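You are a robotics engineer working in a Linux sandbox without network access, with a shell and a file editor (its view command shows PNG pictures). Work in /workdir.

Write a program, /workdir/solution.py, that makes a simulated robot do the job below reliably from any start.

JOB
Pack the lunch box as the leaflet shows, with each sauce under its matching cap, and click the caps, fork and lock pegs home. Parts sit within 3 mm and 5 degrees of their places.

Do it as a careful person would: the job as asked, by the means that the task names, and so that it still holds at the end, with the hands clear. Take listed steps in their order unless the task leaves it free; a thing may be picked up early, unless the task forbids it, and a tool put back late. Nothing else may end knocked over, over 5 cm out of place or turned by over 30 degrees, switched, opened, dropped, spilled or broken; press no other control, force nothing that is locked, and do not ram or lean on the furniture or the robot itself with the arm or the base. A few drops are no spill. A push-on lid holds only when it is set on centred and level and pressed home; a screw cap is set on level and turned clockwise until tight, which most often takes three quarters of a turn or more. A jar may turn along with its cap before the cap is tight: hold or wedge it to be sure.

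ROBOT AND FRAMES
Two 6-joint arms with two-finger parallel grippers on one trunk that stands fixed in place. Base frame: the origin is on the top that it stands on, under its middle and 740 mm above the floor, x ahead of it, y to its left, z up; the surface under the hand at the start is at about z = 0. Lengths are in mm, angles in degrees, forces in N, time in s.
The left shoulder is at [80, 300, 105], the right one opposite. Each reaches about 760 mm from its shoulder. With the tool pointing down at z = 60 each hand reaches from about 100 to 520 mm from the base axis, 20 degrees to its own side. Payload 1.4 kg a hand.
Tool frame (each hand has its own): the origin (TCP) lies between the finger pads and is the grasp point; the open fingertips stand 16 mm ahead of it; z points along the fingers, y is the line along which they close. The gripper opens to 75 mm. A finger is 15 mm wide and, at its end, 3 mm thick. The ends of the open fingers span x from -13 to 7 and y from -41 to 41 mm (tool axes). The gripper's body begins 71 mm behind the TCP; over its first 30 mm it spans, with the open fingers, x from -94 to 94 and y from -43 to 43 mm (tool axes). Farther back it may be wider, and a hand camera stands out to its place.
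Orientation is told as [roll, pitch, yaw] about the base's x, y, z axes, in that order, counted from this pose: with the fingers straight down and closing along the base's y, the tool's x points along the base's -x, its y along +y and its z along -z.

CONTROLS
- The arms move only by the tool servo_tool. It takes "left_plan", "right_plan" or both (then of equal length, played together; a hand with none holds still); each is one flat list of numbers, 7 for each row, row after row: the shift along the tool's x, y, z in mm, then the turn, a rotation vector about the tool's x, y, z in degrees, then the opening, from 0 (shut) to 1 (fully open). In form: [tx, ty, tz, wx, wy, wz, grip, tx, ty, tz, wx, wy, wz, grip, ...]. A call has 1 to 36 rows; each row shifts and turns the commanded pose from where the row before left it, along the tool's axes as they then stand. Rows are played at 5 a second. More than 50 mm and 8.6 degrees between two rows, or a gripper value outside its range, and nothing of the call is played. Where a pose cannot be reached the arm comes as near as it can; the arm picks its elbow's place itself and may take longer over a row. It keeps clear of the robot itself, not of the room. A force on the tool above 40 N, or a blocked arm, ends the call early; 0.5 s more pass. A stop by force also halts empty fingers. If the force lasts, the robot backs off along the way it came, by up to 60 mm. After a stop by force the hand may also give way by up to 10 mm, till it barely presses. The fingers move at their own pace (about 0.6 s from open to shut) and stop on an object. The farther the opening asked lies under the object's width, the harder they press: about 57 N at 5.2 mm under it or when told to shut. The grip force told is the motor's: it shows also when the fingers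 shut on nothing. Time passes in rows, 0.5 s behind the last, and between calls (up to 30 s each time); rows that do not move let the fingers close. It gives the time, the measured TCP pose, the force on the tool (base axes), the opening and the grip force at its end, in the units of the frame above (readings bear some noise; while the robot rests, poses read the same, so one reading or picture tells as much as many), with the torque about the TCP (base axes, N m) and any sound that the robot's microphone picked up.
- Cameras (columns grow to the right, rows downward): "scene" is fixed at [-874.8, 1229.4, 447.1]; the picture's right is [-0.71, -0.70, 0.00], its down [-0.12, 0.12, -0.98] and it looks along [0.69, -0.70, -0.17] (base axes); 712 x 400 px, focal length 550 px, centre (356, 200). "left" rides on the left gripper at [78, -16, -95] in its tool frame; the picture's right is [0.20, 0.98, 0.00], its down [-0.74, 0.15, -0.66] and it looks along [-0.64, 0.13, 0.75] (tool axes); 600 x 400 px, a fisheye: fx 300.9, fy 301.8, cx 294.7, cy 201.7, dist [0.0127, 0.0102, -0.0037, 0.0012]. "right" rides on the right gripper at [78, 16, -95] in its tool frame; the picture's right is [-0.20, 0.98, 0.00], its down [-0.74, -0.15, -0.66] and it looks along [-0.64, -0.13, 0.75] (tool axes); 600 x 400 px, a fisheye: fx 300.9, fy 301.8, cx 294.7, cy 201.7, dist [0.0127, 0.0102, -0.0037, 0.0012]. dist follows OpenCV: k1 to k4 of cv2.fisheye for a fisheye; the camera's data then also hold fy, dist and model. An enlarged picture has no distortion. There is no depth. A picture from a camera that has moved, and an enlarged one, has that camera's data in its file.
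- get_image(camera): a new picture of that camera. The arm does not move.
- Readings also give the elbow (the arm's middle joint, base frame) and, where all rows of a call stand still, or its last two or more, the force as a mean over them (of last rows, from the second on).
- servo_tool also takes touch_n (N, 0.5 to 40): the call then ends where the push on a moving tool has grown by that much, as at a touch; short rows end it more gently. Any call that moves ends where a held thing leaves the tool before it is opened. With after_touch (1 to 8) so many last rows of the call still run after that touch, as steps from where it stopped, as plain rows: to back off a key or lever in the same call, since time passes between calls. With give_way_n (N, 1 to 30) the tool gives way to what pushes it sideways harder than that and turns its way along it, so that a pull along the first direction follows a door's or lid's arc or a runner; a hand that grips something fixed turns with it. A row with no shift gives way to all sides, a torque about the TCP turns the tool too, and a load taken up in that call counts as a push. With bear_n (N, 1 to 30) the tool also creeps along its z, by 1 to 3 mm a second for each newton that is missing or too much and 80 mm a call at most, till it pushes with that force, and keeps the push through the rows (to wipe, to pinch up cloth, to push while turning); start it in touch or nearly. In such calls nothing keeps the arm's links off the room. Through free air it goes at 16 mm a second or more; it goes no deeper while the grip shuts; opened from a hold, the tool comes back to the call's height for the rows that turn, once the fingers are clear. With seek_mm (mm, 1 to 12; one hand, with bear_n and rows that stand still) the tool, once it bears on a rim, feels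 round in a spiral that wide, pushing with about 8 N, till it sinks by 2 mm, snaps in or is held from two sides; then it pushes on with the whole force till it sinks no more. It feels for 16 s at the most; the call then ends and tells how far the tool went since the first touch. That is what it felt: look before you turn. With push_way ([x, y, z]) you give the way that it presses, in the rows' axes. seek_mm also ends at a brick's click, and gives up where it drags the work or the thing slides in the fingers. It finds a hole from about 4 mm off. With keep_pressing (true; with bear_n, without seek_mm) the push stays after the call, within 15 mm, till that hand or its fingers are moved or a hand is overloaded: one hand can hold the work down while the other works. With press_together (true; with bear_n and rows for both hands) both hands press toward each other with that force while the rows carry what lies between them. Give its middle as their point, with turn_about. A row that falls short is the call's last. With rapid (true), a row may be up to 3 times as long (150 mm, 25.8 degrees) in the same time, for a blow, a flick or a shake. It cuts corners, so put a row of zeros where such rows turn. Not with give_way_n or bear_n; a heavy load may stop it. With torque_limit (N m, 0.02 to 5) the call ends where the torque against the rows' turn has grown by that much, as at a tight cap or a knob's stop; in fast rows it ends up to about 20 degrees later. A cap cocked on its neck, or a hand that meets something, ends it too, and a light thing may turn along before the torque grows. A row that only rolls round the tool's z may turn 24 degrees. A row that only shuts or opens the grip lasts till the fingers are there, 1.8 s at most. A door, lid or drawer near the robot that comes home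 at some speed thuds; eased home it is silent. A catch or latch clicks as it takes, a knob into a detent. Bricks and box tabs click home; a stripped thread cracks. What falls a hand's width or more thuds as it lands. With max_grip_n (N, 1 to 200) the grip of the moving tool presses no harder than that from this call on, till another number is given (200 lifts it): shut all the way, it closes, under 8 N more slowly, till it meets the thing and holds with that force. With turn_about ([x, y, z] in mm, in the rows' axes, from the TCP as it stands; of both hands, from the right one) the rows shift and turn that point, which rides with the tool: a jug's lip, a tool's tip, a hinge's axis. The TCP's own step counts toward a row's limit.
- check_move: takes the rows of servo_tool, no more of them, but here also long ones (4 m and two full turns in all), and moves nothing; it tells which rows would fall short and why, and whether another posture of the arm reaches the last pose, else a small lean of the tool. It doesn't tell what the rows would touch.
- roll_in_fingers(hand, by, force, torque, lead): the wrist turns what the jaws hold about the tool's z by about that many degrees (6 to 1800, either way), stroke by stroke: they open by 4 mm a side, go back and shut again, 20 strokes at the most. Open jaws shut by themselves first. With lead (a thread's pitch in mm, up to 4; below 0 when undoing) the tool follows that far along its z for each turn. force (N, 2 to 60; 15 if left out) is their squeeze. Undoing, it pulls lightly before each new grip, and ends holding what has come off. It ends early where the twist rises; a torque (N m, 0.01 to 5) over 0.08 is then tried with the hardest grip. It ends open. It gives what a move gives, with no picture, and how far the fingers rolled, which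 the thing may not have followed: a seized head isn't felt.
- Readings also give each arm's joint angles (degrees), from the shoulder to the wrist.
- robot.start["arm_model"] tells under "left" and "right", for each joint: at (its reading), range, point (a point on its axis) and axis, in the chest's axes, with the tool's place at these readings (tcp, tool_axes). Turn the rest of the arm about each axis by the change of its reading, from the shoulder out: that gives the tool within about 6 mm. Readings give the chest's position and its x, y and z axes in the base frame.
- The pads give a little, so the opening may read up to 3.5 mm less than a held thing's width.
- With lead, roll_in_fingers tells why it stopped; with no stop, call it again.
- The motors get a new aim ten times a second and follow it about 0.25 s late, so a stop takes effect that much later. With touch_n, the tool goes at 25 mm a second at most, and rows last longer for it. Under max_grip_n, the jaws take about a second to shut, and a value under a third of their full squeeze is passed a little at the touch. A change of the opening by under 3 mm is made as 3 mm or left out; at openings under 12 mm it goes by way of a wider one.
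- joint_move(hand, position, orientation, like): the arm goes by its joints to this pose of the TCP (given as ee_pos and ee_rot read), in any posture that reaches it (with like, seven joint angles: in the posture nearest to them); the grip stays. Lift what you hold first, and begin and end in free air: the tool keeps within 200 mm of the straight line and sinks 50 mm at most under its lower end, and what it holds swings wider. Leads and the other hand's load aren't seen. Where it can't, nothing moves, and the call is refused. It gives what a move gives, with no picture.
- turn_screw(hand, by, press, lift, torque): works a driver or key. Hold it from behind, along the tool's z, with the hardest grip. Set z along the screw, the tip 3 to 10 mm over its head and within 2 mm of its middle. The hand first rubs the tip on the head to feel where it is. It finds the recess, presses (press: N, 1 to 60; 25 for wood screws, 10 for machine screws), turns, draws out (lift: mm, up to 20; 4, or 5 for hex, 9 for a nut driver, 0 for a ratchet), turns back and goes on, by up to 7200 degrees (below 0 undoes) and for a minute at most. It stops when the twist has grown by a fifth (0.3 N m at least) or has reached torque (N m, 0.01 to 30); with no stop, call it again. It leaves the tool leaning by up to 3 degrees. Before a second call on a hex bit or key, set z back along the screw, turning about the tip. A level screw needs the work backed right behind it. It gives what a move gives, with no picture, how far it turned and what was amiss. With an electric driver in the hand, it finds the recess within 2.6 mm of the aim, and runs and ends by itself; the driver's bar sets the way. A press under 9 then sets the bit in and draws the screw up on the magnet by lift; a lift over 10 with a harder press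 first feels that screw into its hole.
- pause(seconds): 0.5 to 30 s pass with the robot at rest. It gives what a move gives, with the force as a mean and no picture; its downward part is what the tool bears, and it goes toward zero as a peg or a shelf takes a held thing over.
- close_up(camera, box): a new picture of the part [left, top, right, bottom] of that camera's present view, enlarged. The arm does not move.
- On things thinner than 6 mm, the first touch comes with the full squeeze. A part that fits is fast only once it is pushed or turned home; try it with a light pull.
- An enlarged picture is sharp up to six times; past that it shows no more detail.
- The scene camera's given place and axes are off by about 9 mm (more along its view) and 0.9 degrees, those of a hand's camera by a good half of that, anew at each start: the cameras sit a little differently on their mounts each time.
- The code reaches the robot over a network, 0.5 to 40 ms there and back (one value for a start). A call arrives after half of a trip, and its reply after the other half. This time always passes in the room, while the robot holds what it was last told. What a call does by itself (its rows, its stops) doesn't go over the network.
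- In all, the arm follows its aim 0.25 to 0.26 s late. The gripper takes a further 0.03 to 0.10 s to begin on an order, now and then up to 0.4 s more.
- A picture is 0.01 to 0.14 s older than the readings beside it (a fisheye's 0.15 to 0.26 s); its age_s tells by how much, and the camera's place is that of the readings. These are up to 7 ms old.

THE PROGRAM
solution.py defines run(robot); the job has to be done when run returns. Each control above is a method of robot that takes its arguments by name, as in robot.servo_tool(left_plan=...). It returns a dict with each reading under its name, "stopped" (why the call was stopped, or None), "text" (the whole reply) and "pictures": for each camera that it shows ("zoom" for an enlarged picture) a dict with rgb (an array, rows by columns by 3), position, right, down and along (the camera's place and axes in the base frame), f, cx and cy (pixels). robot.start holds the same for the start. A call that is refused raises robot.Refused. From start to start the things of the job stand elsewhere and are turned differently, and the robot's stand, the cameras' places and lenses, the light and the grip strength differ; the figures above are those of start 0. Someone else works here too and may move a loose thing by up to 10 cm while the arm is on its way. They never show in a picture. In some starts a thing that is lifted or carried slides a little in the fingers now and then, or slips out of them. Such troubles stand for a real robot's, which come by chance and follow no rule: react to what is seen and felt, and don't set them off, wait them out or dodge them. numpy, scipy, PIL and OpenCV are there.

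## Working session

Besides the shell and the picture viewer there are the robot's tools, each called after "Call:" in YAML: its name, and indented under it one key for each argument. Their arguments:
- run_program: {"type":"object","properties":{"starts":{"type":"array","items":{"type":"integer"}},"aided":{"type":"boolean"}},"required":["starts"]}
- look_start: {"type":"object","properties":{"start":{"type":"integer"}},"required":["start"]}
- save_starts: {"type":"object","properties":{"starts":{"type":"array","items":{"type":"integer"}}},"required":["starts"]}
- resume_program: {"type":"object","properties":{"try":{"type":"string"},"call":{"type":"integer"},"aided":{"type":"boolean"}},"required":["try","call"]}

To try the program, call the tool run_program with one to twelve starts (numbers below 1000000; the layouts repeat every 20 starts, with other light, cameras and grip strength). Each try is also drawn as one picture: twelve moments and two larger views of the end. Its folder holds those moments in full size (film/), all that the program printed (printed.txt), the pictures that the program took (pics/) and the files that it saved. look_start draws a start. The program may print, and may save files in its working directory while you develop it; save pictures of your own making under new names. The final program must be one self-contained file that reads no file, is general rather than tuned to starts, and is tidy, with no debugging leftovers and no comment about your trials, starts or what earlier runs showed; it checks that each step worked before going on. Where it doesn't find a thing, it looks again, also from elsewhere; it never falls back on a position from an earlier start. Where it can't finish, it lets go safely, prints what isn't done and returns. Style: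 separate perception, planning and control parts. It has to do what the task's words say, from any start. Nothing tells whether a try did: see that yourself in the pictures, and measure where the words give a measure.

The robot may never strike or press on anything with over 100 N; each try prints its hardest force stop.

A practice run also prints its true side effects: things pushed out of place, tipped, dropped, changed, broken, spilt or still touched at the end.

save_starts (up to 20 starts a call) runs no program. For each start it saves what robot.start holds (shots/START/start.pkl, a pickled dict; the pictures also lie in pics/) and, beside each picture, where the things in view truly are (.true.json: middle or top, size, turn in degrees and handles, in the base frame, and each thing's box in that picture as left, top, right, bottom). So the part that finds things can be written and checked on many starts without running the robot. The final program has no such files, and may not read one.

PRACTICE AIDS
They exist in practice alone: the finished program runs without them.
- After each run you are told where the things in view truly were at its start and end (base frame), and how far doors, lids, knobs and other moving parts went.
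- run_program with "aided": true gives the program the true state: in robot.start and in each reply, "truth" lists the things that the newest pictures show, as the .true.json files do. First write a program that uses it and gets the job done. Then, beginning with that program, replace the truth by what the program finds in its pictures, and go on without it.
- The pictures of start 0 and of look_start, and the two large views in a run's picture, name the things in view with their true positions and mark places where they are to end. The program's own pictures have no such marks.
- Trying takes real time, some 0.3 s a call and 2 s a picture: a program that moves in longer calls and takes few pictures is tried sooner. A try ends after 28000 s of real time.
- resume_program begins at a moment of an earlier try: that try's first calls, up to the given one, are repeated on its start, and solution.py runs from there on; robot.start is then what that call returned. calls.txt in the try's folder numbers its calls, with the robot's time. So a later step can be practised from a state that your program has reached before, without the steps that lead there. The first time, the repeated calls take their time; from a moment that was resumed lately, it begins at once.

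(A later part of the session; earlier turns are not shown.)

Call:
run_program:
  starts: [23,27,28,46,41,42]
  aided: true

```text
start 23: the program ran to its end; ended at 1177 s after 694 calls; force stops 0; side effects: none; picture: runs/048_start23/film.png
truly, at the start (base frame, mm): lunch box middle [302.0, -72.0, 33.0], turned -100.0 degrees; ice pack middle [372.0, 279.0, 12.0], turned -89.0 degrees; rolled lettuce wrap middle [302.0, 278.0, 20.0], turned -89.0 degrees; long divider middle [242.0, 264.0, 30.0], turned -89.0 degrees; short divider middle [245.0, 129.0, 30.0], turned -89.0 degrees; ketchup pot middle [187.0, 258.0, 26.0], turned -89.0 degrees; mustard pot middle [189.0, 188.0, 26.0], turned -89.0 degrees; mayo pot middle [185.0, 328.0, 26.0], turned -89.0 degrees; lunch box lid middle [290.0, -325.0, 20.0], turned -81.0 degrees; red pot cap middle [252.0, -477.0, 10.0], turned -81.0 degrees; yellow pot cap middle [387.0, -456.0, 10.0], turned -81.0 degrees; white pot cap middle [320.0, -467.0, 10.0], turned -81.0 degrees; lunch fork middle [167.0, -335.0, 17.0], turned -81.0 degrees; lock peg middle [375.0, 132.0, 19.0], turned -89.0 degrees; lock peg middle [310.0, 131.0, 19.0], turned -89.0 degrees; first lunch tray middle [281.0, 225.0, 9.0], turned -89.0 degrees
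truly, at the end (base frame, mm): lunch box middle [204.0, -78.0, 33.0], turned 136.0 degrees; lunch box lid middle [204.0, -78.0, 76.0], turned 136.0 degrees; lunch fork middle [228.0, -42.0, 81.0], turned 136.0 degrees; lock peg middle [265.0, -15.0, 71.0], turned -46.0 degrees; lock peg middle [142.0, -141.0, 71.0], turned -120.0 degrees; second lunch tray middle [277.0, -365.0, 7.0], turned -81.0 degrees; first lunch tray middle [281.0, 225.0, 9.0], turned -89.0 degrees; green napkin middle [221.0, 507.0, 17.0], its own corners [[302.0, 569.0, 1.0], [246.0, 468.0, 1.0], [228.0, 361.0, 0.0], [110.0, 589.0, 1.0]], 40% lying open; lunch box leaflet middle [563.0, -43.0, 133.0], turned -87.0 degrees
missing [] box [309.1 -71.2] -100@42
@45 Trying again: the lunch box is not where it was
found fork@573 [281 -416 10] 2 true [272 -415 10] 0
The lunch box is packed.

start 27: the program ran to its end; ended at 1095 s after 675 calls; force stops 0; side effects: none; picture: runs/048_start27/film.png
truly, at the start (base frame, mm): lunch box middle [369.0, 86.0, 33.0], turned -170.0 degrees; ice pack middle [426.0, 421.0, 12.0], turned -90.0 degrees; rolled lettuce wrap middle [356.0, 421.0, 20.0], turned -90.0 degrees; long divider middle [296.0, 408.0, 30.0], turned -90.0 degrees; short divider middle [297.0, 273.0, 30.0], turned -90.0 degrees; ketchup pot middle [241.0, 403.0, 26.0], turned -90.0 degrees; mustard pot middle [241.0, 333.0, 26.0], turned -90.0 degrees; mayo pot middle [240.0, 473.0, 26.0], turned -90.0 degrees; mini shaker middle [240.0, 263.0, 29.0], turned -90.0 degrees; lunch box lid middle [314.0, -184.0, 20.0], turned -73.0 degrees; red pot cap middle [298.0, -341.0, 10.0], turned -73.0 degrees; yellow pot cap middle [428.0, -301.0, 10.0],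 turned -73.0 degrees; white pot cap middle [363.0, -321.0, 10.0], turned -73.0 degrees; lunch fork middle [193.0, -212.0, 17.0], turned -73.0 degrees; lock peg middle [427.0, 274.0, 19.0], turned -90.0 degrees; lock peg middle [362.0, 274.0, 19.0], turned -90.0 degrees
truly, at the end (base frame, mm): lunch box middle [198.0, 36.0, 33.0], turned -180.0 degrees; lunch box lid middle [198.0, 36.0, 76.0], turned -180.0 degrees; lunch fork middle [193.0, 77.0, 81.0], turned 180.0 degrees; lock peg middle [199.0, -52.0, 71.0], turned -89.0 degrees; lock peg middle [198.0, 124.0, 71.0], turned -74.0 degrees; first lunch tray middle [334.0, 368.0, 9.0], turned -90.0 degrees; second lunch tray middle [306.0, -226.0, 7.0], turned -73.0 degrees; green napkin middle [271.0, 657.0, 17.0], its own corners [[352.0, 719.0, 1.0], [296.0, 618.0, 1.0], [279.0, 511.0, 0.0], [160.0, 739.0, 1.0]], 40% lying open; lunch box leaflet middle [607.0, 126.0, 133.0], turned -88.0 degrees
missing [] box [362.1 91.3] -170@42
The lunch box is packed.

start 28: the program ran to its end; ended at 1111 s after 722 calls; force stops 0; side effects: none; picture: runs/048_start28/film.png
truly, at the start (base frame, mm): lunch box middle [329.0, 18.0, 33.0], turned -82.0 degrees; ice pack middle [428.0, 371.0, 12.0], turned -89.0 degrees; rolled lettuce wrap middle [358.0, 370.0, 20.0], turned -89.0 degrees; long divider middle [298.0, 357.0, 30.0], turned -89.0 degrees; short divider middle [300.0, 223.0, 30.0], turned -89.0 degrees; ketchup pot middle [243.0, 352.0, 26.0], turned -89.0 degrees; mustard pot middle [244.0, 282.0, 26.0], turned -89.0 degrees; mayo pot middle [242.0, 422.0, 26.0], turned -89.0 degrees; mini shaker middle [243.0, 212.0, 29.0], turned -89.0 degrees; lunch box lid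 middle [367.0, -229.0, 20.0], turned -94.0 degrees; red pot cap middle [297.0, -370.0, 10.0], turned -94.0 degrees; yellow pot cap middle [432.0, -379.0, 10.0], turned -94.0 degrees; white pot cap middle [364.0, -374.0, 10.0], turned -94.0 degrees; lunch fork middle [244.0, -212.0, 17.0], turned -94.0 degrees; lock peg middle [430.0, 224.0, 19.0], turned -89.0 degrees; lock peg middle [365.0, 223.0, 19.0], turned -89.0 degrees
truly, at the end (base frame, mm): lunch box middle [214.0, -3.0, 33.0], turned 166.0 degrees; lunch box lid middle [213.0, -3.0, 76.0], turned 166.0 degrees; lunch fork middle [216.0, 40.0, 81.0], turned 166.0 degrees; lock peg middle [192.0, -88.0, 71.0], turned -136.0 degrees; lock peg middle [235.0, 82.0, 71.0], turned -58.0 degrees; first lunch tray middle [336.0, 318.0, 9.0], turned -89.0 degrees; second lunch tray middle [345.0, -266.0, 7.0], turned -94.0 degrees; green napkin middle [271.0, 607.0, 17.0], its own corners [[352.0, 669.0, 1.0], [296.0, 568.0, 1.0], [279.0, 461.0, 0.0], [160.0, 689.0, 1.0]], 40% lying open; lunch box leaflet middle [610.0, 70.0, 133.0], turned -91.0 degrees
missing [] box [326.8 18.2] -82@42
@106 Trying again: stopped in row 2 (left hand): the held thing left the tool; the commanded pose is now the measured one
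@609 Trying again: the lock peg does not go in
@628 Trying again: the lock peg does not go in
@644 Trying again: the lock peg does not go in
The lunch box is packed.

start 46: the program ran to its end; ended at 1078 s after 678 calls; force stops 0; side effects: none; picture: runs/048_start46/film.png
truly, at the start (base frame, mm): lunch box middle [307.0, 95.0, 33.0], turned 177.0 degrees; ice pack middle [417.0, 437.0, 12.0], turned -90.0 degrees; rolled lettuce wrap middle [347.0, 437.0, 20.0], turned -90.0 degrees; long divider middle [287.0, 425.0, 31.0], turned -90.0 degrees; short divider middle [287.0, 290.0, 30.0], turned -90.0 degrees; ketchup pot middle [232.0, 420.0, 26.0], turned -90.0 degrees; mustard pot middle [232.0, 350.0, 26.0], turned -90.0 degrees; mayo pot middle [232.0, 490.0, 27.0], turned -90.0 degrees; mini shaker middle [230.0, 280.0, 29.0], turned -90.0 degrees; lunch box lid middle [364.0, -171.0, 20.0], turned -91.0 degrees; red pot cap middle [300.0, -315.0, 10.0], turned -91.0 degrees; yellow pot cap middle [436.0, -318.0, 10.0], turned -91.0 degrees; white pot cap middle [368.0, -316.0, 10.0], turned -91.0 degrees; lunch fork middle [240.0, -159.0, 17.0], turned -91.0 degrees; lock peg middle [417.0, 290.0, 19.0], turned -90.0 degrees; lock peg middle [352.0, 290.0, 19.0], turned -90.0 degrees
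truly, at the end (base frame, mm): lunch box middle [232.0, 67.0, 33.0], turned -149.0 degrees; lunch box lid middle [232.0, 68.0, 76.0], turned -149.0 degrees; lunch fork middle [203.0, 100.0, 81.0], turned -149.0 degrees; lock peg middle [186.0, 143.0, 71.0], turned -59.0 degrees; lock peg middle [277.0, -8.0, 71.0], turned -74.0 degrees; first lunch tray middle [325.0, 385.0, 9.0], turned -90.0 degrees; second lunch tray middle [343.0, -209.0, 7.0], turned -91.0 degrees; green napkin middle [271.0, 657.0, 17.0], its own corners [[352.0, 719.0, 1.0], [296.0, 618.0, 1.0], [279.0, 511.0, 0.0], [160.0, 739.0, 1.0]], 40% lying open; lunch box leaflet middle [619.0, 97.0, 133.0], turned -89.0 degrees
missing [] box [307.1 89.8] 176@38
@40 Trying again: the lunch box is not where it was
The lunch box is packed.

start 41: the program ran to its end; ended at 1107 s after 682 calls; force stops 0; side effects: none; picture: runs/048_start41/film.png
truly, at the start (base frame, mm): lunch box middle [381.0, 51.0, 33.0], turned -82.0 degrees; ice pack middle [417.0, 387.0, 12.0], turned -90.0 degrees; rolled lettuce wrap middle [347.0, 387.0, 20.0], turned -90.0 degrees; long divider middle [287.0, 375.0, 31.0], turned -90.0 degrees; short divider middle [287.0, 240.0, 30.0], turned -90.0 degrees; ketchup pot middle [232.0, 370.0, 26.0], turned -90.0 degrees; mustard pot middle [232.0, 300.0, 26.0], turned -90.0 degrees; mayo pot middle [232.0, 440.0, 27.0], turned -90.0 degrees; mini shaker middle [230.0, 230.0, 29.0], turned -90.0 degrees; lunch box lid middle [354.0, -250.0, 20.0], turned -96.0 degrees; red pot cap middle [278.0, -388.0, 10.0], turned -96.0 degrees; yellow pot cap middle [413.0, -402.0, 10.0], turned -96.0 degrees; white pot cap middle [345.0, -395.0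, 10.0], turned -96.0 degrees; lunch fork middle [231.0, -228.0, 17.0], turned -96.0 degrees; lock peg middle [417.0, 240.0, 19.0], turned -90.0 degrees; lock peg middle [352.0, 240.0, 19.0], turned -90.0 degrees
truly, at the end (base frame, mm): lunch box middle [221.0, -1.0, 33.0], turned 164.0 degrees; lunch box lid middle [222.0, -1.0, 76.0], turned 164.0 degrees; lunch fork middle [225.0, 42.0, 81.0], turned 165.0 degrees; lock peg middle [245.0, 84.0, 71.0], turned 30.0 degrees; lock peg middle [198.0, -86.0, 71.0], turned 104.0 degrees; first lunch tray middle [325.0, 335.0, 10.0], turned -90.0 degrees; second lunch tray middle [330.0, -286.0, 7.0], turned -96.0 degrees; green napkin middle [271.0, 607.0, 17.0], its own corners [[352.0, 669.0, 1.0], [296.0, 568.0, 1.0], [279.0, 461.0, 0.0], [160.0, 689.0, 1.0]], 40% lying open; lunch box leaflet middle [605.0, 45.0, 133.0], turned -90.0 degrees
missing [] box [373.4 53.4] -82@40
The lunch box is packed.

start 42: the program ran to its end; ended at 1095 s after 677 calls; force stops 0; side effects: none; picture: runs/048_start42/film.png
truly, at the start (base frame, mm): lunch box middle [336.0, 5.0, 33.0], turned -4.0 degrees; ice pack middle [414.0, 372.0, 12.0], turned -89.0 degrees; rolled lettuce wrap middle [344.0, 371.0, 20.0], turned -89.0 degrees; long divider middle [284.0, 358.0, 30.0], turned -89.0 degrees; short divider middle [286.0, 224.0, 30.0], turned -89.0 degrees; ketchup pot middle [229.0, 353.0, 26.0], turned -89.0 degrees; mustard pot middle [230.0, 283.0, 26.0], turned -89.0 degrees; mayo pot middle [228.0, 423.0, 26.0], turned -89.0 degrees; mini shaker middle [229.0, 213.0, 29.0], turned -89.0 degrees; lunch box lid middle [326.0, -248.0, 20.0], turned -76.0 degrees; red pot cap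 middle [300.0, -403.0, 10.0], turned -76.0 degrees; yellow pot cap middle [433.0, -371.0, 10.0], turned -76.0 degrees; white pot cap middle [367.0, -387.0, 10.0], turned -76.0 degrees; lunch fork middle [203.0, -268.0, 17.0], turned -76.0 degrees; lock peg middle [416.0, 225.0, 19.0], turned -89.0 degrees; lock peg middle [351.0, 224.0, 19.0], turned -89.0 degrees
truly, at the end (base frame, mm): lunch box middle [208.0, -27.0, 33.0], turned 44.0 degrees; lunch box lid middle [208.0, -27.0, 76.0], turned 44.0 degrees; lunch fork middle [243.0, -51.0, 81.0], turned 44.0 degrees; lock peg middle [269.0, -90.0, 71.0], turned -92.0 degrees; lock peg middle [147.0, 36.0, 71.0], turned -105.0 degrees; second lunch tray middle [315.0, -290.0, 7.0], turned -76.0 degrees; first lunch tray middle [322.0, 319.0, 9.0], turned -89.0 degrees; green napkin middle [271.0, 607.0, 17.0], its own corners [[352.0, 669.0, 1.0], [296.0, 568.0, 1.0], [278.0, 461.0, 0.0], [160.0, 689.0, 1.0]], 40% lying open; lunch box leaflet middle [592.0, 82.0, 133.0], turned -89.0 degrees
missing [] box [337.1 9.4] -3@40
The lunch box is packed.
```

```bash
cd /workdir && for r in runs/048_start*; do echo == $r; python3 dev/sc.py $r; done
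```

```text
== runs/048_start23
== runs/048_start27
== runs/048_start28
== runs/048_start41
== runs/048_start42
== runs/048_start46
```

```bash
cd /workdir && cat src/g_job.py
```

```text
# ======================================================================================
# The job: looking for things
# ======================================================================================

NUDGED = (0.7, 0.7, 0, 0, 0, 0.4)  # doubt that the box gains when something is put into it
PUSHED = (6, 6, 0.3, 0.3, 0.3, 4)  # doubt about a resting thing that is not quite where it was
GRIPPED = (0.8, 0.4, 1, 0.5, 1.2, 0.5)  # doubt about a part in the fingers, in the tool's axes
PICKED_UP = (1.5, 0.4, 2.5, 1, 5, 1)  # the same after a fall
CARRIED = (0.3, 0.1, 0.3, 0.2, 0.5, 0.2)
SLID = (2, 0.3, 7, 0.3, 4, 0.3)
SEATED = (1, 1, 1, 1, 1, 1)  # doubt about a part that was let go in its seat
TAMPED = (1, 1, 3, 2, 2, 1)
UNSEATED = (4, 4, 4, 5, 5, 4)
PROBES = [(0, 0), (0, 0), (-1.4, 0), (1.4, 0), (0, 1), (0, -1)]  # where to aim, in the tool's axes, after each miss


class Scout:
    """Moves the hands' cameras about until things are found. One arm at a time is at work."""

    def __init__(self, robot):
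        self.world = World(robot.start)
        self.arms = {name: Arm(robot, self.world, name) for name in SIDES}
        self.arm, self.box, self.just_found = self.arms["left"], self.world.add(BOX), None

    def use(self, name):
        """Gives the middle of the table to one arm; the other goes to its own side."""
        if self.arm.name != name:
            self.arm.park()
        self.arm = self.arms[name]

    def calibrate(self, arm):
        arm.park()
        for opening in (FULL_OPENING, 42, 14):
            arm.grip(opening, rest=3)
            self.world.see_fingers(arm.hand, arm.picture())

    def survey_box(self, colours):
        """Looks at the box from several sides, which also shows the arm's errors. Gives the rings' colours."""
        sightings = 0
        for count, (x, y) in enumerate([(310, 0), (300, 70), (300, -70), (380, 0), (230, 0), (310, 0), (310, 0)]):
            target = self.box.pose[:3, 3] + (0, 0, 40) if self.box.found else (x, y, 40)
            view = self.arm.view_of(target, 250, count)
            if self.observe(view, self.box, target, 220):
                sightings += 1
                colours = colours or self.world.read_marks(self.arm.hand, view, self.box)
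            if sightings >= 3 and colours:
                break
        return colours

    def survey(self, parts):
        """Looks over the arm's side of the table until its tray and the parts are found."""
        tray, hand = self.world.add(TRAY), self.arm.hand
        for thing in [tray] + parts:
            thing.local = flat_pose(320, 300 * hand.side, 0)
        for count, (x, y) in enumerate([(-45, 0), (10, -30), (-50, 40), (-70, -50), (40, 40), (0, -110), (0, 110)]):
            middle = tray.pose[:3, 3]
            view = self.arm.view_of(middle + (x, y * hand.side, 20), 260, int(count > 1))
            for thing in [tray] + parts:
                if thing.found:
                    seen = self.world.see(hand, view, thing)
                    thing.found = seen.good() or seen.in_view < 2 * thing.shape.radius
                if not thing.found and tray.found and count < 3:
                    self.world.search(hand, view, thing, tray.pose[:3, 3], 200, lowest=1)
                elif not thing.found:
                    self.world.search(hand, view, thing, middle, 260)
            if count and all(thing.found for thing in [tray] + parts):
                break
        self.world.holders += [(part.kind.holder, part.pose) for part in parts if part.found and part.kind.holder]

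    def observe(self, view, thing, middle=None, radius=135):
        """Updates a resting thing from a picture, searching for it if it has been moved."""
        if thing.found and self.world.see(self.arm.hand, view, thing, (PUSHED, pose(thing.middle))).good():
            return True
        middle = thing.middle if middle is None else middle
        return not thing.handled and self.world.search(self.arm.hand, view, thing, middle, radius)

    def pinpoint(self, thing, fit):
        """Checks where a thing seems to lie in a first shot by two more from close by, and takes that for its pose."""
        shots = list(fit.shots)
        for count, distance in enumerate((210, 170)):
            view = self.arm.view_of(fit.middle, distance, count + 1)
            if self.observe(view, thing, fit.middle, 45):
                return True
            shots.insert(0, self.world.shot(self.arm.hand, view, thing))
        fit = self.world.locate(thing, shots, fit.middle, 25)
        if fit and len(fit.sightings) > 1 and fit.merit > 0:
            self.world.adopt(self.arm.hand, thing, fit)
            if thing.middle[2] > 8 and outside(self.box.shape, self.box.pose, thing.middle[:2]) == 0:
                thing.attach(self.box)
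        return thing.found

    def find(self, thing):
        """Looks for a lost thing where it last was, and then all around."""
        last, ruled_out = np.r_[thing.middle[:2], 25], []
        around = [np.array([x, y, 25]) for x in (210, 380) for y in range(-420, 421, 140)]
        for target in [last, last] + sorted(around, key=lambda place: np.linalg.norm(place - last)):
            if not self.arm.load and target[1] * self.arm.hand.side < -90:
                self.use("left" if target[1] > 0 else "right")
            view = self.arm.view_of(target, 250)
            if not self.observe(view, thing, target, 200) and thing is not self.box:
                self.world.see(self.arm.hand, view, self.box, (PUSHED,))
                fit = self.world.locate(thing, [self.world.shot(self.arm.hand, view, thing)], target, 160, ruled_out)
                ruled_out = [fit] if fit and not self.pinpoint(thing, fit) else []
            if thing.found:
                self.just_found = thing
                return
        raise Stuck(f"the {thing.name} was not found")


# ======================================================================================
# The job: handling things
# ======================================================================================


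class Handler(Scout):
    """Takes, puts down, puts in and presses home, by sight."""

    def approach(self, thing, hold, opening):
        """Brings the fingers to just over a hold on a thing, looking on the way."""
        arm, planned, trusted, self.just_found = self.arm, thing.pose, self.just_found is thing, None
        arm.travel(stand_off(self.world, planned @ hold))
        if not self.observe(arm.picture(), thing) and not trusted:
            thing.lose()
        if thing.found and not apart(planned, thing.pose, 15, 10):
            arm.opening = opening
            arm.glide(above(thing.pose @ hold, 24), 10, 3)
            self.observe(arm.picture(), thing)
        if not thing.found or apart(planned, thing.pose, 15, 10):
            raise Trouble(f"the {thing.name} is not where it was")
        arm.settle(above(thing.pose @ hold, 20), 1.0)
        arm.glide(above(thing.pose @ hold, 5), 8, 1)

    def reach_round(self, thing, hold, opening, shallow=False):
        """Brings the open fingers to a hold; in a shallow one their tips come to rest on the thing."""
        self.approach(thing, hold, opening)
        if shallow:
            self.arm.settle(above(thing.pose @ hold, 4), 0.7, 3)
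            self.arm.glide(above(thing.pose @ hold, -2.5), 3, 2, free=False)
        else:
            self.arm.glide(thing.pose @ hold, 4, 1)
            self.arm.settle(thing.pose @ hold, 0.8, 3)

    def drag(self, hold, opening, path):
        """Pinches the box and slides it along the path."""
        arm, box = self.arm, self.box
        self.reach_round(box, hold, opening)
        arm.grip(0, 40)
        start = box.pose
        hold = inverse(start) @ arm.pose
        try:
            arm.follow(lifted(np.r_[start[None], path] @ hold, 4), 14, 1, free=False)
            arm.glide(path[-1] @ hold, 6, 2, free=False)
            arm.glide(arm.pose, rest=1, free=False)
        finally:
            there = arm.pose @ inverse(hold)
            box.reset(None, flat_pose(*there[:2, 3], 0, yaw_of(there)), (5, 5, 0.2, 0.1, 0.1, 3))
            arm.grip(opening)
        arm.back_off()
        if not self.observe(arm.picture(), box):
            box.lose()
            self.find(box)

    def check_hold(self, step):
        if not (step.part.held and -9 < self.arm.hand.opening - step.grasp.width < 5 and self.arm.holds()):
            step.part.lose()
            raise Trouble(f"the {step.part.name} is not in the fingers")

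    def take(self, step):
        """Closes the fingers on the part."""
        part = step.part
        step.grasp, step.spot = plan_pick(self.world, step)
        self.use(step.grasp.hand.name)
        arm, hold = self.arm, step.grasp.holds[0]
        roll, opening = plan_reach(self.world, part, step.grasp)
        arm.hand.failures.append(part.pose @ hold)
        self.reach_round(part, hold @ roll, opening, step.grasp.shallow)
        miss = six_of(inverse(hold @ PAD) @ inverse(part.pose) @ arm.pose @ PAD)
        if np.linalg.norm(miss[:3]) > 4:
            part.lose()
            raise Trouble(f"the fingers did not get round the {part.name}")
        for opening in (step.width + 2, step.shut, step.shut - 3.5) if step.shut else (0,):
            if opening >= step.shut or not arm.holds():
                with suppress(Trouble):  # a soft thing that yields can pass for one that has left the fingers
                    arm.grip(opening, step.squeeze)
        miss *= (not step.grasp.shallow) * np.array((1, 0, 1, 0, 0, 0)) + (0, 0, 0, 0, 1, 0)
        part.reset(arm.hand.tool, inverse(hold @ PAD @ pose_of(miss) @ inverse(PAD)), np.zeros(6))
        part.loosen(PICKED_UP if part.handled else GRIPPED, arm.pose @ PAD)
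        part.handled, step.clicked = True, False
        self.check_hold(step)
        arm.hand.failures.pop()

    def pick(self, step):
        self.take(step)
        self.arm.glide(lifted(self.arm.pose, 25), 8, 0, free=False)
        self.check_hold(step)

    def put_down(self, step):
        """Sets the held part on its spot and lets go."""
        arm, part = self.arm, step.part
        if any(not apart(failed, step.spot @ inverse(part.local), 15, 15) for failed in arm.hand.failures):
            step.spot = plan_put_down(self.world, part, step.grasp)
        arm.hand.failures.append(step.spot @ inverse(part.local))
        arm.travel(lifted(arm.hand.failures[-1], 30))
        self.check_hold(step)
        self.world.see(arm.hand, arm.picture(), part, (SLID, arm.pose @ PAD))
        goal = step.spot @ inverse(part.local)
        arm.settle(lifted(goal, 10), 1.0, point=part.local)
        arm.glide(lifted(goal, -2 if step.shut else -5), 4, 2, free=False)
        arm.glide(arm.pose, rest=1, free=False)
        arm.grip(step.grasp.width + 12)
        arm.hand.failures.pop()
        part.lose()
        arm.back_off()

    def watch(self, step, repeated=False):
        """Looks at the held part and at what it goes onto."""
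        self.check_hold(step)
        arm, part, before = self.arm, step.part, self.box.pose
        view = arm.picture()
        if not repeated:
            part.loosen(CARRIED, arm.pose @ PAD)
        self.world.see(arm.hand, view, part, (SLID, arm.pose @ PAD), repeated)
        seen = self.world.see(arm.hand, view, self.box, (PUSHED,))
        if step.host is not self.box:
            seen = max(seen, self.world.see(arm.hand, view, step.host), key=Match.good)
        if not seen.good() and seen.in_view > 80 and not self.observe(view, self.box):
            self.box.lose()
        if not self.box.found or apart(before, self.box.pose, 8, 5):
            raise Trouble("the box is not where it was")

    def lower(self, step, rise):
        self.arm.sink(step.tool(rise), step.guide + 1 - rise)

    def align(self, step, rise):
        """Brings the held part to so far above its goal, by sight."""
        self.lower(step, rise)
        for _ in range(3):
            self.arm.send([], 2)
            self.watch(step, repeated=True)
            if np.linalg.norm(step.offset()[:2]) < 0.8 and np.abs(step.offset()[3:5]).max() < 1.2:
                return
            self.arm.settle(step.tool(rise), 0.6, 4, step.part.local)

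    def touch_down(self, step, rise):
        """Lowers the held part the last of its way. One that nothing guides is raised again if it lands aside."""
        arm = self.arm
        for _ in range(4):
            arm.settle(step.tool(step.guide + 1.5), 0.5, 4, step.part.local)
            arm.clicks = 0
            self.lower(step, rise - 2)
            if step.guided or np.linalg.norm(step.offset()[:2]) < 1.1:
                break
        for shift in step.jiggle:
            arm.glide(step.tool(rise - 2, shift), 3, 1, free=False)
            self.box.loosen(NUDGED)

    def push_home(self, step, point):
        """Presses harder and harder through a point that the tool carries, until the part clicks."""
        arm, lowest = self.arm, self.arm.pose[2, 3] - step.proud - 5
        for share in (0.5, 0.9, 1.3, 1.6, 1.9):
            if not arm.clicks and arm.pose[2, 3] > lowest:
                arm.press(np.array([0, 0, -share * step.push]), point)

    def let_go(self, step):
        """Leaves the held part in its seat; one that can be pushed home in the fingers is pushed first."""
        arm, part = self.arm, step.part
        if step.pushed_in_fingers:
            self.push_home(step, part.local)
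        arm.glide(arm.pose, rest=1, free=False)
        arm.grip(step.grasp.width + 6)
        step.presume_seated(SEATED)
        self.box.loosen(NUDGED)
        arm.back_off()
        step.clicked = bool(step.push and arm.clicks)

    def place(self, step):
        arm, part = self.arm, step.part
        (step.goal,), (rise,), (merit,) = rate_places(self.world, step, step.grasp.only(inverse(part.local)))
        if merit < POOREST:
            step.spot = plan_put_down(self.world, part, step.grasp)
            raise Trouble(f"the {part.name} needs another grasp")
        beside = (inverse(step.host.pose) @ step.tool(0))[:2, :2] @ PROBES[step.misses % len(PROBES)]
        step.goal, seat = pose((*beside, 0)) @ step.goal, (step.host.pose @ step.seat)[:3, 3]
        clear = headroom(self.world.obstacles(), seat) - seat[2]
        arm.travel(step.tool(clear))
        self.watch(step)
        arm.settle(step.tool(clear - 6), 1.0, point=part.local)
        self.align(step, step.guide + 4)
        self.touch_down(step, rise)
        if step.offset()[2] > step.proud:
            self.box.loosen(NUDGED)
            self.watch(step)
        if step.offset()[2] > step.proud:
            step.misses += 1
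            raise Trouble(f"the {part.name} does not go in")
        self.let_go(step)

    def tamp(self, step):
        """Presses on the part's top with shut fingertips."""
        arm, tips = self.arm, pose((0, 0, 16))
        hold = plan_tamp(self.world, step, arm.hand)
        self.approach(step.part, hold, 0)
        arm.clicks = 0
        arm.glide(step.part.pose @ hold, 4, 1, free=False)
        if step.push:
            self.push_home(step, tips)
        else:
            arm.sink(step.host.pose @ step.nearest_seat() @ hold)
            arm.press(np.array([0, 0, -5.0]), tips)
        step.presume_seated(TAMPED)
        self.box.loosen(NUDGED)
        arm.back_off()
        step.clicked = bool(step.push and arm.clicks)

    def inspect(self, step):
        """Looks at a part, from other sides too unless it shows in its seat. False if it is not seen near there."""
        arm, part, shown = self.arm, step.part, None
        arm.view_yaws.insert(0, yaw_of(arm.pose @ DOWN))
        for count in range(3):
            view = arm.view_of(part.middle, 190, count) if count else arm.picture()
            self.observe(view, self.box)
            if step.jiggle:  # it misses its seat by too little to be given the benefit of the doubt
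                part.loosen(UNSEATED)
            seen = self.world.see(arm.hand, view, part, (UNSEATED,))
            if step.error()[1] < -2.5:  # one picture tells little of depth, but nothing lies under its seat
                step.presume_seated(SEATED)
                seen = self.world.see(arm.hand, view, part)
            if seen.good() and (step.in_seat() or step.push and step.over_seat()):
                return True
            shown = part.local if seen.good() else shown
            step.presume_seated(SEATED)
        if shown is not None:
            part.reset(step.host, shown, TAMPED)
        return shown is not None

    def is_home(self, step, seen=False):
        """Whether the part sits in its place; if it stands proud or has not clicked, it is pressed first."""
        for attempt in range(3):
            if not (seen and not attempt or self.inspect(step) or step.clicked):
                step.part.lose()
                return False
            if step.clicked or step.in_seat() and (not step.push or attempt == 2):
                return True
            if not step.over_seat() or step.shut or step.jiggle or attempt == 2:
                step.misses += 1
                return False
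            if step.pushed_in_fingers:
                self.take(step)
                self.arm.clicks = 0
                self.let_go(step)
            else:
                self.tamp(step)


# ======================================================================================
# The job: the whole
# ======================================================================================


class Packer(Handler):
    """Finds the things, brings the box within reach of both arms and works through the leaflet."""

    def __init__(self, robot):
        super().__init__(robot)
        self.steps, self.done, self.berth = [], [], None

    @property
    def todo(self):
        return [step for step in self.steps if step not in self.done]

    def prepare(self):
        colours = None
        for arm in self.arms.values():
            self.calibrate(arm)
        for name in SIDES:
            self.use(name)
            colours = self.survey_box(colours)
        if not colours:
            raise Stuck("the open box with its marked rings was not found")
        self.steps, things = leaflet_steps(colours), {BOX: self.box, CLOSED_BOX: self.box}
        for step in self.steps:
            step.part, step.host = self.world.add(step.kind), things[step.onto]
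            things[step.kind] = step.part
        for name in reversed(SIDES):
            self.use(name)
            parts = [step.part for step in self.steps if step.hand == name]
            self.survey(sorted(parts, key=lambda part: -part.shape.radius))

    def bring_box(self, step):
        """Slides the box to where the steps that are left can be done, unless it stands there."""
        if self.berth is not None and not apart(self.berth, self.box.pose, 14, 7) and not lies_flat(step):
            return
        goal = plan_box_pose(self.world, self.box, self.steps, [step] if lies_flat(step) else self.todo)
        hands = [arm.hand for arm in self.arms.values() if not arm.load]
        for _ in range(7):
            if not apart(goal, self.box.pose, 14, 7):
                break
            plan = plan_drag(self.world, hands, self.box, plan_box_path(self.world, self.box, goal))
            if plan is None:
                break
            self.use(plan[0])
            self.drag(*plan[1:])
        self.berth = None if lies_flat(step) else self.box.pose

    def advance(self, step):
        """Takes the part one move nearer to its place. True once it is home."""
        part = step.part
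        for thing in (self.box, part):
            if not thing.found:
                self.find(thing)
        if self.just_found is part and step.over_seat():
            self.use(step.hand)
            part.attach(step.host)
            if self.is_home(step, seen=True) or not part.found:
                return part.found
        if not (part.held and step.grasp.shallow):
            self.bring_box(step)
        if not part.held:
            self.pick(step)
        self.use(step.grasp.hand.name)
        if step.spot is not None:
            self.put_down(step)
            return False
        self.place(step)
        return self.is_home(step)

    def carry_out(self, step):
        for hand in self.world.hands.values():
            hand.failures.clear()
        for _ in range(20):
            try:
                if self.advance(step):
                    self.done.append(step)
                    return
            except Trouble as trouble:
                self.arm.recover(trouble)
        raise Stuck(f"the {step.part.name} could not be put in its place")

    def close_box(self):
        """From now on the box, its lid and all that is in it are one thing."""
        self.box.kind = CLOSED_BOX
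        for step in self.done:
            step.part.found = False

    def review(self):
        """Looks over the uppermost parts once more. Those that are not in their places count as not done."""
        covered = (ICE_PACK, *POTS.values())
        for step in [step for step in self.done if step.part.found and step.kind not in covered]:
            if not self.inspect(step):
                step.part.lose()
                self.done.remove(step)

    def work(self):
        reviews = 0
        while self.todo:
            step = self.todo[0]
            self.carry_out(step)
            if step.kind is LID:
                self.close_box()
            elif (not self.todo or self.todo[0].kind is LID) and reviews < 5:
                self.review()
                reviews += 1

    def finish(self):
        """Puts down what is still held and takes the hands clear."""
        for step, _ in itertools.product(self.steps, range(4)):
            if step.part.held:
                try:
                    self.use(step.grasp.hand.name)
                    step.spot = plan_put_down(self.world, step.part, step.grasp)
                    self.put_down(step)
                except (Stuck, Trouble) as trouble:
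                    self.arm.recover(trouble)
        with suppress(Trouble):
            self.arm.park()


def run(robot):
    packer = Packer(robot)
    try:
        packer.prepare()
        packer.work()
        print("The lunch box is packed.")
    except (Stuck, Trouble) as reason:
        print(f"Stopped: {reason}. Not done: {', '.join(step.kind.name for step in packer.todo) or 'the whole job'}.")
    packer.finish()
```

```bash
cd /workdir && cat dev/sc.py; ls runs/048_start23 | head -30
```

```text
"""sc.py run...: last true pose of each part in the box's frame (dx dy dz yaw tilt)"""
import sys,glob,pickle,numpy as np
SEAT={'ice pack':(0,42,12,0),'wrap':(0,42,36,0),'long div':(0,5,30,0),'short div':(53,-34.5,30,90),'pot':(None,-36,26,None),'cap':(None,-36,46,None),'shaker':(75,-36,29,None),'lid':(0,0,76,0),'fork':(7.7,-42,81,0),'peg':(0,None,71,None)}
def w(a,p): return (a+p/2)%p-p/2
def score(d):
    L,N=pickle.load(open(d+'/log.pkl','rb'));last={};box=None
    for i,(n,k,r) in enumerate(L):
        tr=r.get('truth') or []
        box=([t for t in tr if t['name']=='lunch box'] or [box])[0]
        if not box: continue
        a=np.radians(box['yaw']);Rm=np.array([[np.cos(a),np.sin(a)],[-np.sin(a),np.cos(a)]])
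        for t in tr:
            key=[s for s in SEAT if s in t['name']]
            if not key: continue
            p=np.r_[Rm@(np.array(t['centre'][:2])-box['centre'][:2]),t['centre'][2]];key=key[-1];nm=t['name']
            if key=='peg':
                if abs(p[0])>30 or abs(p[1])>110: continue
                nm+='+' if p[1]>0 else '-'
            x,y,z,yaw=SEAT[key]
            if x is None: x=min((-68,-22,24),key=lambda v:abs(v-p[0]))
            if y is None: y=88*np.sign(p[1])
            last[nm]=(p-(x,y,z),0 if yaw is None else w(t['yaw']-box['yaw']-yaw,360 if key in('lid','fork') else 180),t.get('tilt'),x)
    out=[]
    for nm,(e,yaw,tilt,x) in last.items():
        bad=np.linalg.norm(e)>2.9 or abs(yaw)>4 or (tilt or 0)>4
        s=nm.replace('lunch ','').replace('rolled lettuce ','').replace(' pot cap','C').replace(' pot','').replace(' divider','').replace('mini ','').replace('lock ','').replace('box ','').replace(' pack','')
        out.append(f"{'!!' if bad else ''}{s}({e[0]:.0f},{e[1]:.0f},{e[2]:.0f}|{yaw:.0f},{tilt})")
    return ' '.join(out).replace('-0,','0,').replace('-0|','0|')
if __name__=='__main__':
    for a in sys.argv[1:]:
        for d in sorted(glob.glob(f'/workdir/runs/{a}*')): print(d.split('/')[-1],score(d))
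calls.txt
ck113.pkl
ck158.pkl
ck192.pkl
ck228.pkl
ck264.pkl
ck308.pkl
ck346.pkl
ck382.pkl
ck42.pkl
ck423.pkl
ck465.pkl
ck48.pkl
ck515.pkl
ck547.pkl
ck566.pkl
ck616.pkl
ck651.pkl
film
film.png
log.pkl
pics
printed.txt
solution.py
trace.txt
```

```bash
cd /workdir && python3 dev/sc.py 048; for r in runs/048_start*; do echo == $r; cat $r/trace.txt | cut -c1-200 | head -40; done | head -120
```

```text
048_start23 ice(0,0,0|0,0) wrap(0,1,0|0,0) long(0,1,0|0,0) short(0,1,0|0,0) ketchup(0,0,0|0,0) mustard(1,0,0|0,0) mayo(0,0,0|0,0) lid(0,0,0|0,0) redC(0,0,1|0,0) yellowC(0,0,0|0,0) whiteC(0,0,0|0,0) fork(0,-1,0|0,0) shaker(-1,-1,0|0,0) peg+(1,0,0|0,0) peg-(0,0,0|0,0)
048_start27 ice(0,0,0|0,0) wrap(0,0,0|0,0) long(0,0,0|0,0) short(-1,-1,0|0,0) ketchup(-1,1,0|0,0) mustard(-1,0,0|0,0) mayo(-1,1,0|0,0) shaker(-1,1,0|0,0) lid(0,0,0|0,0) redC(-1,1,0|0,0) yellowC(-1,0,0|0,0) whiteC(0,1,0|0,0) fork(-3,1,0|0,0) peg+(-1,0,0|0,0) peg-(0,0,0|0,0)
048_start28 ice(0,-1,0|0,0) wrap(0,0,0|0,0) long(0,0,0|0,0) short(0,-1,0|0,0) ketchup(1,1,0|0,0) mustard(1,0,0|0,0) mayo(0,0,0|0,0) shaker(0,0,0|0,0) lid(1,0,0|0,0) redC(1,1,0|0,0) yellowC(1,0,0|0,0) whiteC(0,0,1|0,0) fork(1,0,0|0,0) peg+(1,0,0|0,0) peg-(0,0,0|0,3)
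048_start41 ice(-1,-1,0|0,0) wrap(1,0,0|0,0) long(0,0,0|1,0) short(1,0,0|0,0) ketchup(0,0,0|0,0) mustard(0,1,0|0,0) mayo(0,0,0|0,0) shaker(0,1,0|0,0) lid(-1,0,0|0,0) redC(0,0,0|0,0) yellowC(0,0,1|0,0) whiteC(0,0,0|0,0) fork(0,0,0|1,0) peg+(-1,0,0|0,0) peg-(0,0,0|0,0)
048_start42 ice(1,-1,0|0,0) wrap(1,0,0|0,0) long(1,0,0|0,0) short(1,-1,0|0,0) ketchup(0,0,0|0,0) mustard(0,0,0|0,0) mayo(1,0,0|0,0) shaker(0,1,0|0,0) lid(0,0,0|0,0) redC(0,0,0|0,0) yellowC(0,0,1|0,0) whiteC(1,0,0|0,0) fork(1,0,0|0,0) peg+(0,0,0|0,0) peg-(0,0,0|0,1)
048_start46 ice(1,0,0|0,0) wrap(0,0,0|0,0) long(0,-1,0|0,0) short(0,-1,0|0,0) ketchup(1,0,0|0,0) mustard(0,0,0|0,0) mayo(0,0,0|0,0) shaker(0,0,0|0,0) lid(-1,-1,0|0,0) redC(1,0,1|0,0) yellowC(0,1,1|0,0) whiteC(0,0,1|0,0) fork(0,-1,0|0,0) peg+(0,-1,0|0,0) peg-(0,-1,0|0,1)
== runs/048_start23
missing [] box [309.1 -71.2] -100@42
[0@42] TROUBLE@45 the lunch box is not where it was
[0@48] drag right -> [209.2 -78.7] 136
ice pack@76 left 0.92/283 yaw 91 lean 6 roll 0 w 29.6 F 21.0
  see@80 0.94/215 0.99/462 0.99/462 chg [-0.5 -0.3 1.1 -0.9 0.5 0.2] off [-1.0 -2.4 75.4 0.4 -0.4 0.7]
  see@89 0.85/168 0.99/258 0.99/258 chg [0.2 0.1 -0.2 -0.1 -0.2 -0.1] off [-0.6 0.9 24.1 0.2 0.3 0.1]
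  see@95 0.92/189 0.99/206 0.99/206 chg [0.1 0.0 -0.1 -0.1 -0.1 -0.0] off [0.8 0.3 9.2 -0.0 -0.1 0.0]
  see@101 0.82/165 1.00/210 1.00/210 chg [0.1 0.0 -0.1 -0.1 -0.1 -0.0] off [0.0 0.6 10.5 0.0 -0.0 -0.0]
  down@104 [0.7 -0.1 0.5 0.0 0.1 0.0] F [-0.4, -1.3, 0.9] 
  set@113 ice pack True 0.91/190 [1.5 -0.7 0.3] 
[1@113] wrap@126 left 0.72/290 yaw 91 lean 12 roll 0 w 30.4 F 4.3
  see@130 0.76/224 0.99/459 0.99/459 chg [-0.9 0.1 0.6 -0.2 -0.4 -0.0] off [-0.2 -1.6 62.5 0.3 0.8 0.5]
  see@139 0.73/226 0.98/280 0.98/280 chg [-0.1 0.1 -0.0 -0.0 -0.0 -0.1] off [-0.1 0.9 9.3 0.2 0.0 -0.2]
  see@145 0.73/226 0.99/272 0.99/272 chg [-0.1 0.1 0.0 -0.0 -0.0 -0.1] off [-1.0 0.6 6.8 0.1 0.2 -0.0]
  see@148 0.73/224 0.97/257 0.97/257 chg [0.1 0.1 -0.1 -0.1 0.0 -0.1] off [0.3 -0.1 5.1 -0.1 -0.1 0.1]
  down@153 [-0.7 0.5 0.8 0.2 0.3 0.1] F [-0.9, -0.1, 2.7] 
  set@158 wrap True 0.90/348 [1.4 0.1 0.3] 
[2@158] long divider@168 left 0.86/337 yaw -89 lean 18 roll -0 w 11.0 F 28.3
  see@172 0.94/159 0.97/488 0.97/488 chg [-0.1 -0.6 0.6 -0.9 0.4 -0.0] off [-0.5 1.0 78.2 -0.4 0.5 -0.3]
  see@178 0.88/148 0.98/487 0.98/487 chg [0.5 -0.0 0.2 -0.2 -0.2 0.0] off [-0.2 0.2 65.2 -0.0 0.1 -0.2]
  down@187 [-0.6 -0.3 20.2 0.0 0.1 0.1] F [0.6, 0.4, 0.0] 
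  set@192 long divider True 0.94/341 [0.9 0.5 0.4] 
[3@192] short divider@204 left 0.87/210 yaw -89 lean 18 roll 1 w 11.4 F 26.7
  see@207 0.91/96 0.95/485 0.95/485 chg [0.0 -0.6 0.4 -0.7 0.2 -0.3] off [-0.3 1.7 78.0 0.2 -0.5 0.1]
  see@211 0.87/93 0.96/486 0.96/486 chg [-0.1 0.0 0.1 0.0 0.2 0.0] off [-0.1 0.4 66.6 0.0 0.1 -0.2]
  down@223 [0.1 0.2 1.1 0.2 -0.1 0.4] F [0.3, -0.4, 3.3] 
  set@228 short divider True 0.82/78 [0.6 0.1 1.6] 
[4@228] ketchup pot@238 left 0.88/109 yaw 15 lean 18 roll 0 w 35.0 F 14.7
  see@242 0.98/108 0.97/323 0.97/323 chg [0.1 0.3 -4.9 0.4 -0.8 -0.1] off [-0.2 -0.5 70.4 -0.2 1.0 0.5]
  see@253 1.00/112 1.00/354 1.00/354 chg [0.2 0.0 -0.1 -0.0 0.0 -0.0] off [0.6 0.4 14.2 0.2 -0.1 0.0]
  down@259 [0.7 -0.2 0.7 -0.2 0.1 -0.1] F [1.0, -0.6, 3.0] 
  set@264 ketchup pot True 0.93/115 [0.8 -0.3 0.2] 
[5@264] mustard pot@274 left 0.89/103 yaw -0 lean 18 roll 1 w 35.0 F 17.3
  see@278 0.88/96 0.97/376 0.97/376 chg [-0.0 -0.0 1.5 0.1 0.4 -0.0] off [1.4 -0.2 78.9 -0.1 -0.3 0.2]
  see@288 0.93/101 0.95/337 0.95/337 chg [0.0 -0.0 -0.0 0.0 0.0 -0.0] off [-0.9 0.5 15.4 0.1 0.2 -0.1]
  see@294 0.96/104 0.98/340 0.98/340 chg [-0.0 -0.0 0.0 0.0 0.0 -0.1] off [-0.5 0.7 15.4 0.0 -0.0 -0.1]
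  see@297 0.95/104 0.97/335 0.97/335 chg [-0.0 0.0 -0.1 0.0 0.1 -0.1] off [-0.2 0.6 13.5 0.0 0.0 -0.1]
  down@303 [1.4 -0.1 0.7 0.0 -0.0 -0.1] F [-0.1, -0.2, 3.5] 
  set@308 mustard pot True 0.86/107 [0.9 -0.6 0.1] 
[6@308] mayo pot@319 left 0.70/110 yaw 45 lean 5 roll -0 w 35.0 F 15.6
== runs/048_start27
missing [] box [362.1 91.3] -170@42
[0@42] drag left -> [190.5 39.9] -180
ice pack@67 left 0.92/302 yaw -90 lean 0 roll -0 w 29.7 F 26.0
  see@71 0.89/184 0.99/449 0.99/449 chg [0.3 -0.3 1.2 -0.2 0.3 0.1] off [-1.3 -2.6 72.9 -0.2 0.0 -0.0]
  see@81 0.87/148 0.98/202 0.98/202 chg [0.1 0.1 -0.2 -0.1 -0.1 -0.1] off [-0.0 0.1 10.1 0.1 0.2 -0.1]
  down@87 [-0.2 0.5 0.5 0.2 0.2 0.0] F [1.5, 0.2, 0.8] 
  set@96 ice pack True 0.80/178 [1.2 -1.1 1.1] 
[1@96] wrap@105 left 0.81/345 yaw 90 lean -6 roll -0 w 30.6 F 3.9
  see@108 0.84/240 0.96/450 0.96/450 chg [0.7 0.3 0.6 -0.0 -0.5 0.0] off [-0.6 -1.3 58.0 -0.8 0.7 0.3]
  see@117 0.86/240 0.97/283 0.97/283 chg [0.1 0.2 -0.1 -0.0 0.1 0.1] off [0.6 -0.2 6.5 -0.1 0.0 0.0]
  down@122 [0.2 -0.4 0.9 -0.1 -0.1 0.1] F [-0.3, 0.1, 3.2] 
  set@127 wrap True 0.87/395 [0.4 0.8 0.5] 
[2@127] long divider@135 left 0.93/401 yaw 91 lean 12 roll 0 w 11.2 F 24.5
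  see@138 0.91/153 0.99/497 0.99/497 chg [-0.5 0.1 1.0 0.5 -0.0 -0.1] off [1.1 -0.1 76.4 -0.6 -0.2 -0.0]
  see@142 0.90/150 0.98/492 0.98/492 chg [-0.8 -0.0 0.4 0.2 0.3 0.1] off [-1.5 -0.4 65.5 0.0 0.3 -0.1]
  see@145 0.90/152 0.99/494 0.99/494 chg [-1.0 0.0 0.6 0.3 0.2 0.0] off [-0.0 0.3 65.5 -0.3 -0.2 0.3]
  down@154 [0.2 0.1 0.9 0.1 0.0 0.1] F [1.1, 0.2, 6.0] 
  set@159 long divider True 0.94/367 [0.7 0.3 0.6] 
[3@159] short divider@169 left 0.90/227 yaw -90 lean 6 roll 0 w 11.2 F 24.4
  see@172 0.92/85 0.81/476 0.81/476 chg [-0.2 -0.6 1.0 -0.6 0.2 0.1] off [0.2 0.3 77.5 -0.3 -0.9 0.1]
  see@176 0.91/80 0.82/464 0.82/464 chg [-0.1 0.0 0.1 -0.0 0.2 -0.0] off [0.8 0.9 66.3 0.1 -0.1 0.2]
  see@181 0.94/83 0.82/464 0.82/464 chg [-0.1 0.0 0.2 0.1 0.1 -0.1] off [0.3 -0.3 66.2 -0.1 0.0 -0.1]
  down@193 [-0.2 -0.4 1.6 0.1 0.2 0.1] F [0.3, -0.2, 5.1] 
  set@198 short divider True 0.63/81 [0.6 -0.3 0.3] 
[4@198] ketchup pot@208 left 0.84/115 yaw 90 lean -6 roll 0 w 35.2 F 15.2
  see@212 0.84/99 0.95/445 0.95/445 chg [-0.1 0.9 0.1 1.1 0.3 -0.0] off [-0.6 2.6 74.6 0.5 -1.4 0.4]
  see@222 0.95/105 0.96/284 0.96/284 chg [-0.0 0.1 -0.0 0.1 0.0 0.0] off [-0.1 1.9 13.8 0.2 0.0 -0.1]
  see@228 0.92/101 0.96/289 0.96/289 chg [-0.1 0.1 -0.0 0.1 0.0 -0.0] off [0.5 -1.8 12.8 -0.3 0.0 -0.1]
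  see@231 0.96/106 0.96/293 0.96/293 chg [-0.0 0.1 -0.0 0.1 0.0 -0.1] off [0.0 0.4 14.8 -0.1 0.1 -0.1]
  down@237 [-0.2 0.1 -0.1 -0.1 -0.0 -0.0] F [-0.9, -0.2, 3.0] 
  set@242 ketchup pot True 0.92/103 [0.6 -0.6 1.4] 
[5@242] mustard pot@249 left 0.92/114 yaw -60 lean 6 roll -0 w 35.0 F 14.4
  see@252 0.90/107 0.85/477 0.85/477 chg [-0.1 -0.7 2.1 -1.5 -0.0 -0.1] off [1.2 -0.1 77.7 0.5 -1.6 -0.0]
  see@262 0.93/102 0.75/271 0.75/271 chg [-0.2 0.4 0.4 0.1 -0.0 -0.0] off [-0.0 0.3 13.5 -0.1 -0.0 0.1]
  down@265 [-0.1 -0.5 0.9 0.0 0.1 -0.0] F [-0.9, -0.5, 3.5] 
  set@270 mustard pot True 0.85/111 [1.5 0.0 3.1] 
[6@270] mayo pot@279 left 0.85/137 yaw 60 lean -1 roll 0 w 34.8 F 14.5
  see@283 0.72/102 0.96/500 0.96/500 chg [0.1 -0.2 -1.5 0.6 -0.5 -0.1] off [-0.7 -0.5 72.9 -0.1 0.8 0.1]
  see@293 0.81/106 0.98/304 0.98/304 chg [0.0 0.1 -0.2 0.0 0.0 -0.1] off [-0.4 0.5 14.8 0.3 0.2 -0.0]
  down@299 [-0.2 -0.1 0.9 -0.0 0.0 0.1] F [0.4, -1.0, 2.8] 
== runs/048_start28
missing [] box [326.8 18.2] -82@42
[0@42] drag left -> [210.9 -2.7] 166
ice pack@68 left 0.96/336 yaw -90 lean -0 roll -0 w 29.6 F 23.0
  see@72 0.81/171 1.00/474 1.00/474 chg [-0.4 0.6 3.3 1.0 -0.2 0.1] off [0.1 -1.1 78.2 0.6 0.1 0.3]
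  see@82 0.84/148 1.00/224 1.00/224 chg [0.0 0.1 0.1 0.4 -0.0 -0.0] off [0.3 -0.3 8.8 -0.1 -0.0 -0.0]
  down@87 [-0.3 0.5 1.4 0.4 0.3 -0.1] F [-0.1, 1.2, 1.3] 
  set@96 ice pack True 0.71/151 [1.1 -0.6 0.4] 
[1@96] wrap@105 left 0.81/342 yaw 90 lean -0 roll 0 w 31.3 F 2.5
TROUBLE@106 stopped in row 2 (left hand): the held thing left the tool; the commanded pose is now the measured one
[1@109]   see@111 0.75/231 1.00/485 1.00/485 chg [-1.3 -0.0 1.5 -0.0 0.1 -0.1] off [0.9 -0.1 63.2 0.1 -0.1 0.3]
  see@121 0.69/213 0.99/278 0.99/278 chg [0.3 0.1 0.0 -0.0 -0.4 0.0] off [1.2 -0.3 6.2 -0.0 0.0 -0.1]
  see@126 0.70/217 0.99/282 0.99/282 chg [-0.1 0.1 0.2 -0.1 -0.0 0.1] off [-0.3 -0.5 5.8 0.1 0.0 0.0]
  down@129 [-0.5 0.6 0.9 0.2 0.1 0.0] F [1.1, -0.6, 3.0] 
  set@134 wrap True 0.80/357 [1.1 0.7 0.4] 
[2@134] long divider@143 left 0.83/312 yaw 91 lean 12 roll 0 w 11.3 F 26.5
  see@147 0.95/145 0.99/503 0.99/503 chg [-0.7 -0.3 0.4 -0.5 0.5 -0.4] off [-0.1 4.2 77.5 0.7 -0.5 -0.4]
  see@152 0.96/143 0.98/486 0.98/486 chg [1.0 -0.4 2.1 0.1 -0.4 -0.1] off [0.3 1.3 68.7 -0.0 0.2 -0.2]
  see@156 0.99/150 0.97/483 0.97/483 chg [-2.3 0.1 -0.5 -0.0 0.1 0.0] off [2.6 0.4 65.8 0.0 -0.1 -0.0]
  see@162 0.99/146 0.97/487 0.97/487 chg [-0.1 -0.0 0.2 -0.0 -0.1 0.0] off [-0.3 0.8 65.4 -0.0 -0.0 -0.1]
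  down@173 [-0.5 0.4 1.3 0.1 0.2 0.0] F [-0.6, -0.8, 4.1] 
  set@178 long divider True 0.82/314 [0.9 0.6 0.4] 
[3@178] short divider@186 left 0.79/201 yaw -89 lean 12 roll -0 w 11.3 F 26.2
  see@189 0.96/95 0.93/526 0.93/526 chg [0.5 -0.2 2.9 -0.2 0.1 -0.0] off [-0.7 2.0 80.4 0.3 -0.2 -0.0]
  see@194 0.95/75 0.92/523 0.92/523 chg [0.4 0.1 0.2 0.1 -0.1 -0.0] off [-0.4 0.5 65.9 -0.1 0.1 0.2]
  down@205 [-0.9 -0.2 0.9 0.2 0.4 0.3] F [-1.5, -0.1, 3.2] 
  set@210 short divider True 0.79/90 [0.5 -0.7 0.9] 
[4@210] ketchup pot@222 left 0.95/114 yaw 60 lean 18 roll -1 w 34.8 F 14.9
  see@226 0.91/96 0.99/336 0.99/336 chg [1.0 4.3 -3.7 0.3 0.4 0.1] off [-5.0 1.7 70.6 -0.7 -0.3 0.3]
  see@237 1.00/110 1.00/375 1.00/375 chg [-1.7 -4.5 3.0 -0.3 0.2 0.0] off [5.5 0.8 18.4 0.2 -0.3 -0.0]
  see@243 1.00/108 1.00/360 1.00/360 chg [-0.1 -0.4 0.3 0.1 -0.0 0.1] off [-0.8 0.6 14.7 -0.1 -0.1 -0.0]
  see@246 0.99/107 1.00/353 1.00/353 chg [-0.1 -0.5 0.3 0.0 -0.0 0.1] off [-0.2 0.0 13.2 -0.2 -0.1 -0.1]
  down@250 [0.3 0.1 -0.1 0.1 0.1 -0.2] F [0.3, 0.5, 1.9] 
  set@255 ketchup pot True 0.91/114 [0.3 -0.4 0.2] 
[5@255] mustard pot@264 left 0.78/93 yaw 30 lean 19 roll -1 w 35.1 F 15.9
  see@267 0.92/101 0.98/387 0.98/387 chg [-0.2 0.6 0.3 0.2 0.8 0.0] off [-2.3 1.9 77.6 0.0 -0.9 0.1]
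  see@278 0.99/105 0.96/381 0.96/381 chg [-1.7 -1.4 0.8 -0.7 0.9 -0.1] off [2.2 1.2 15.1 0.6 -1.3 -0.5]
  see@282 0.98/101 0.97/359 0.97/359 chg [-0.1 -0.1 0.1 0.0 -0.1 -0.0] off [-0.1 -0.6 13.5 0.0 -0.1 -0.1]
```

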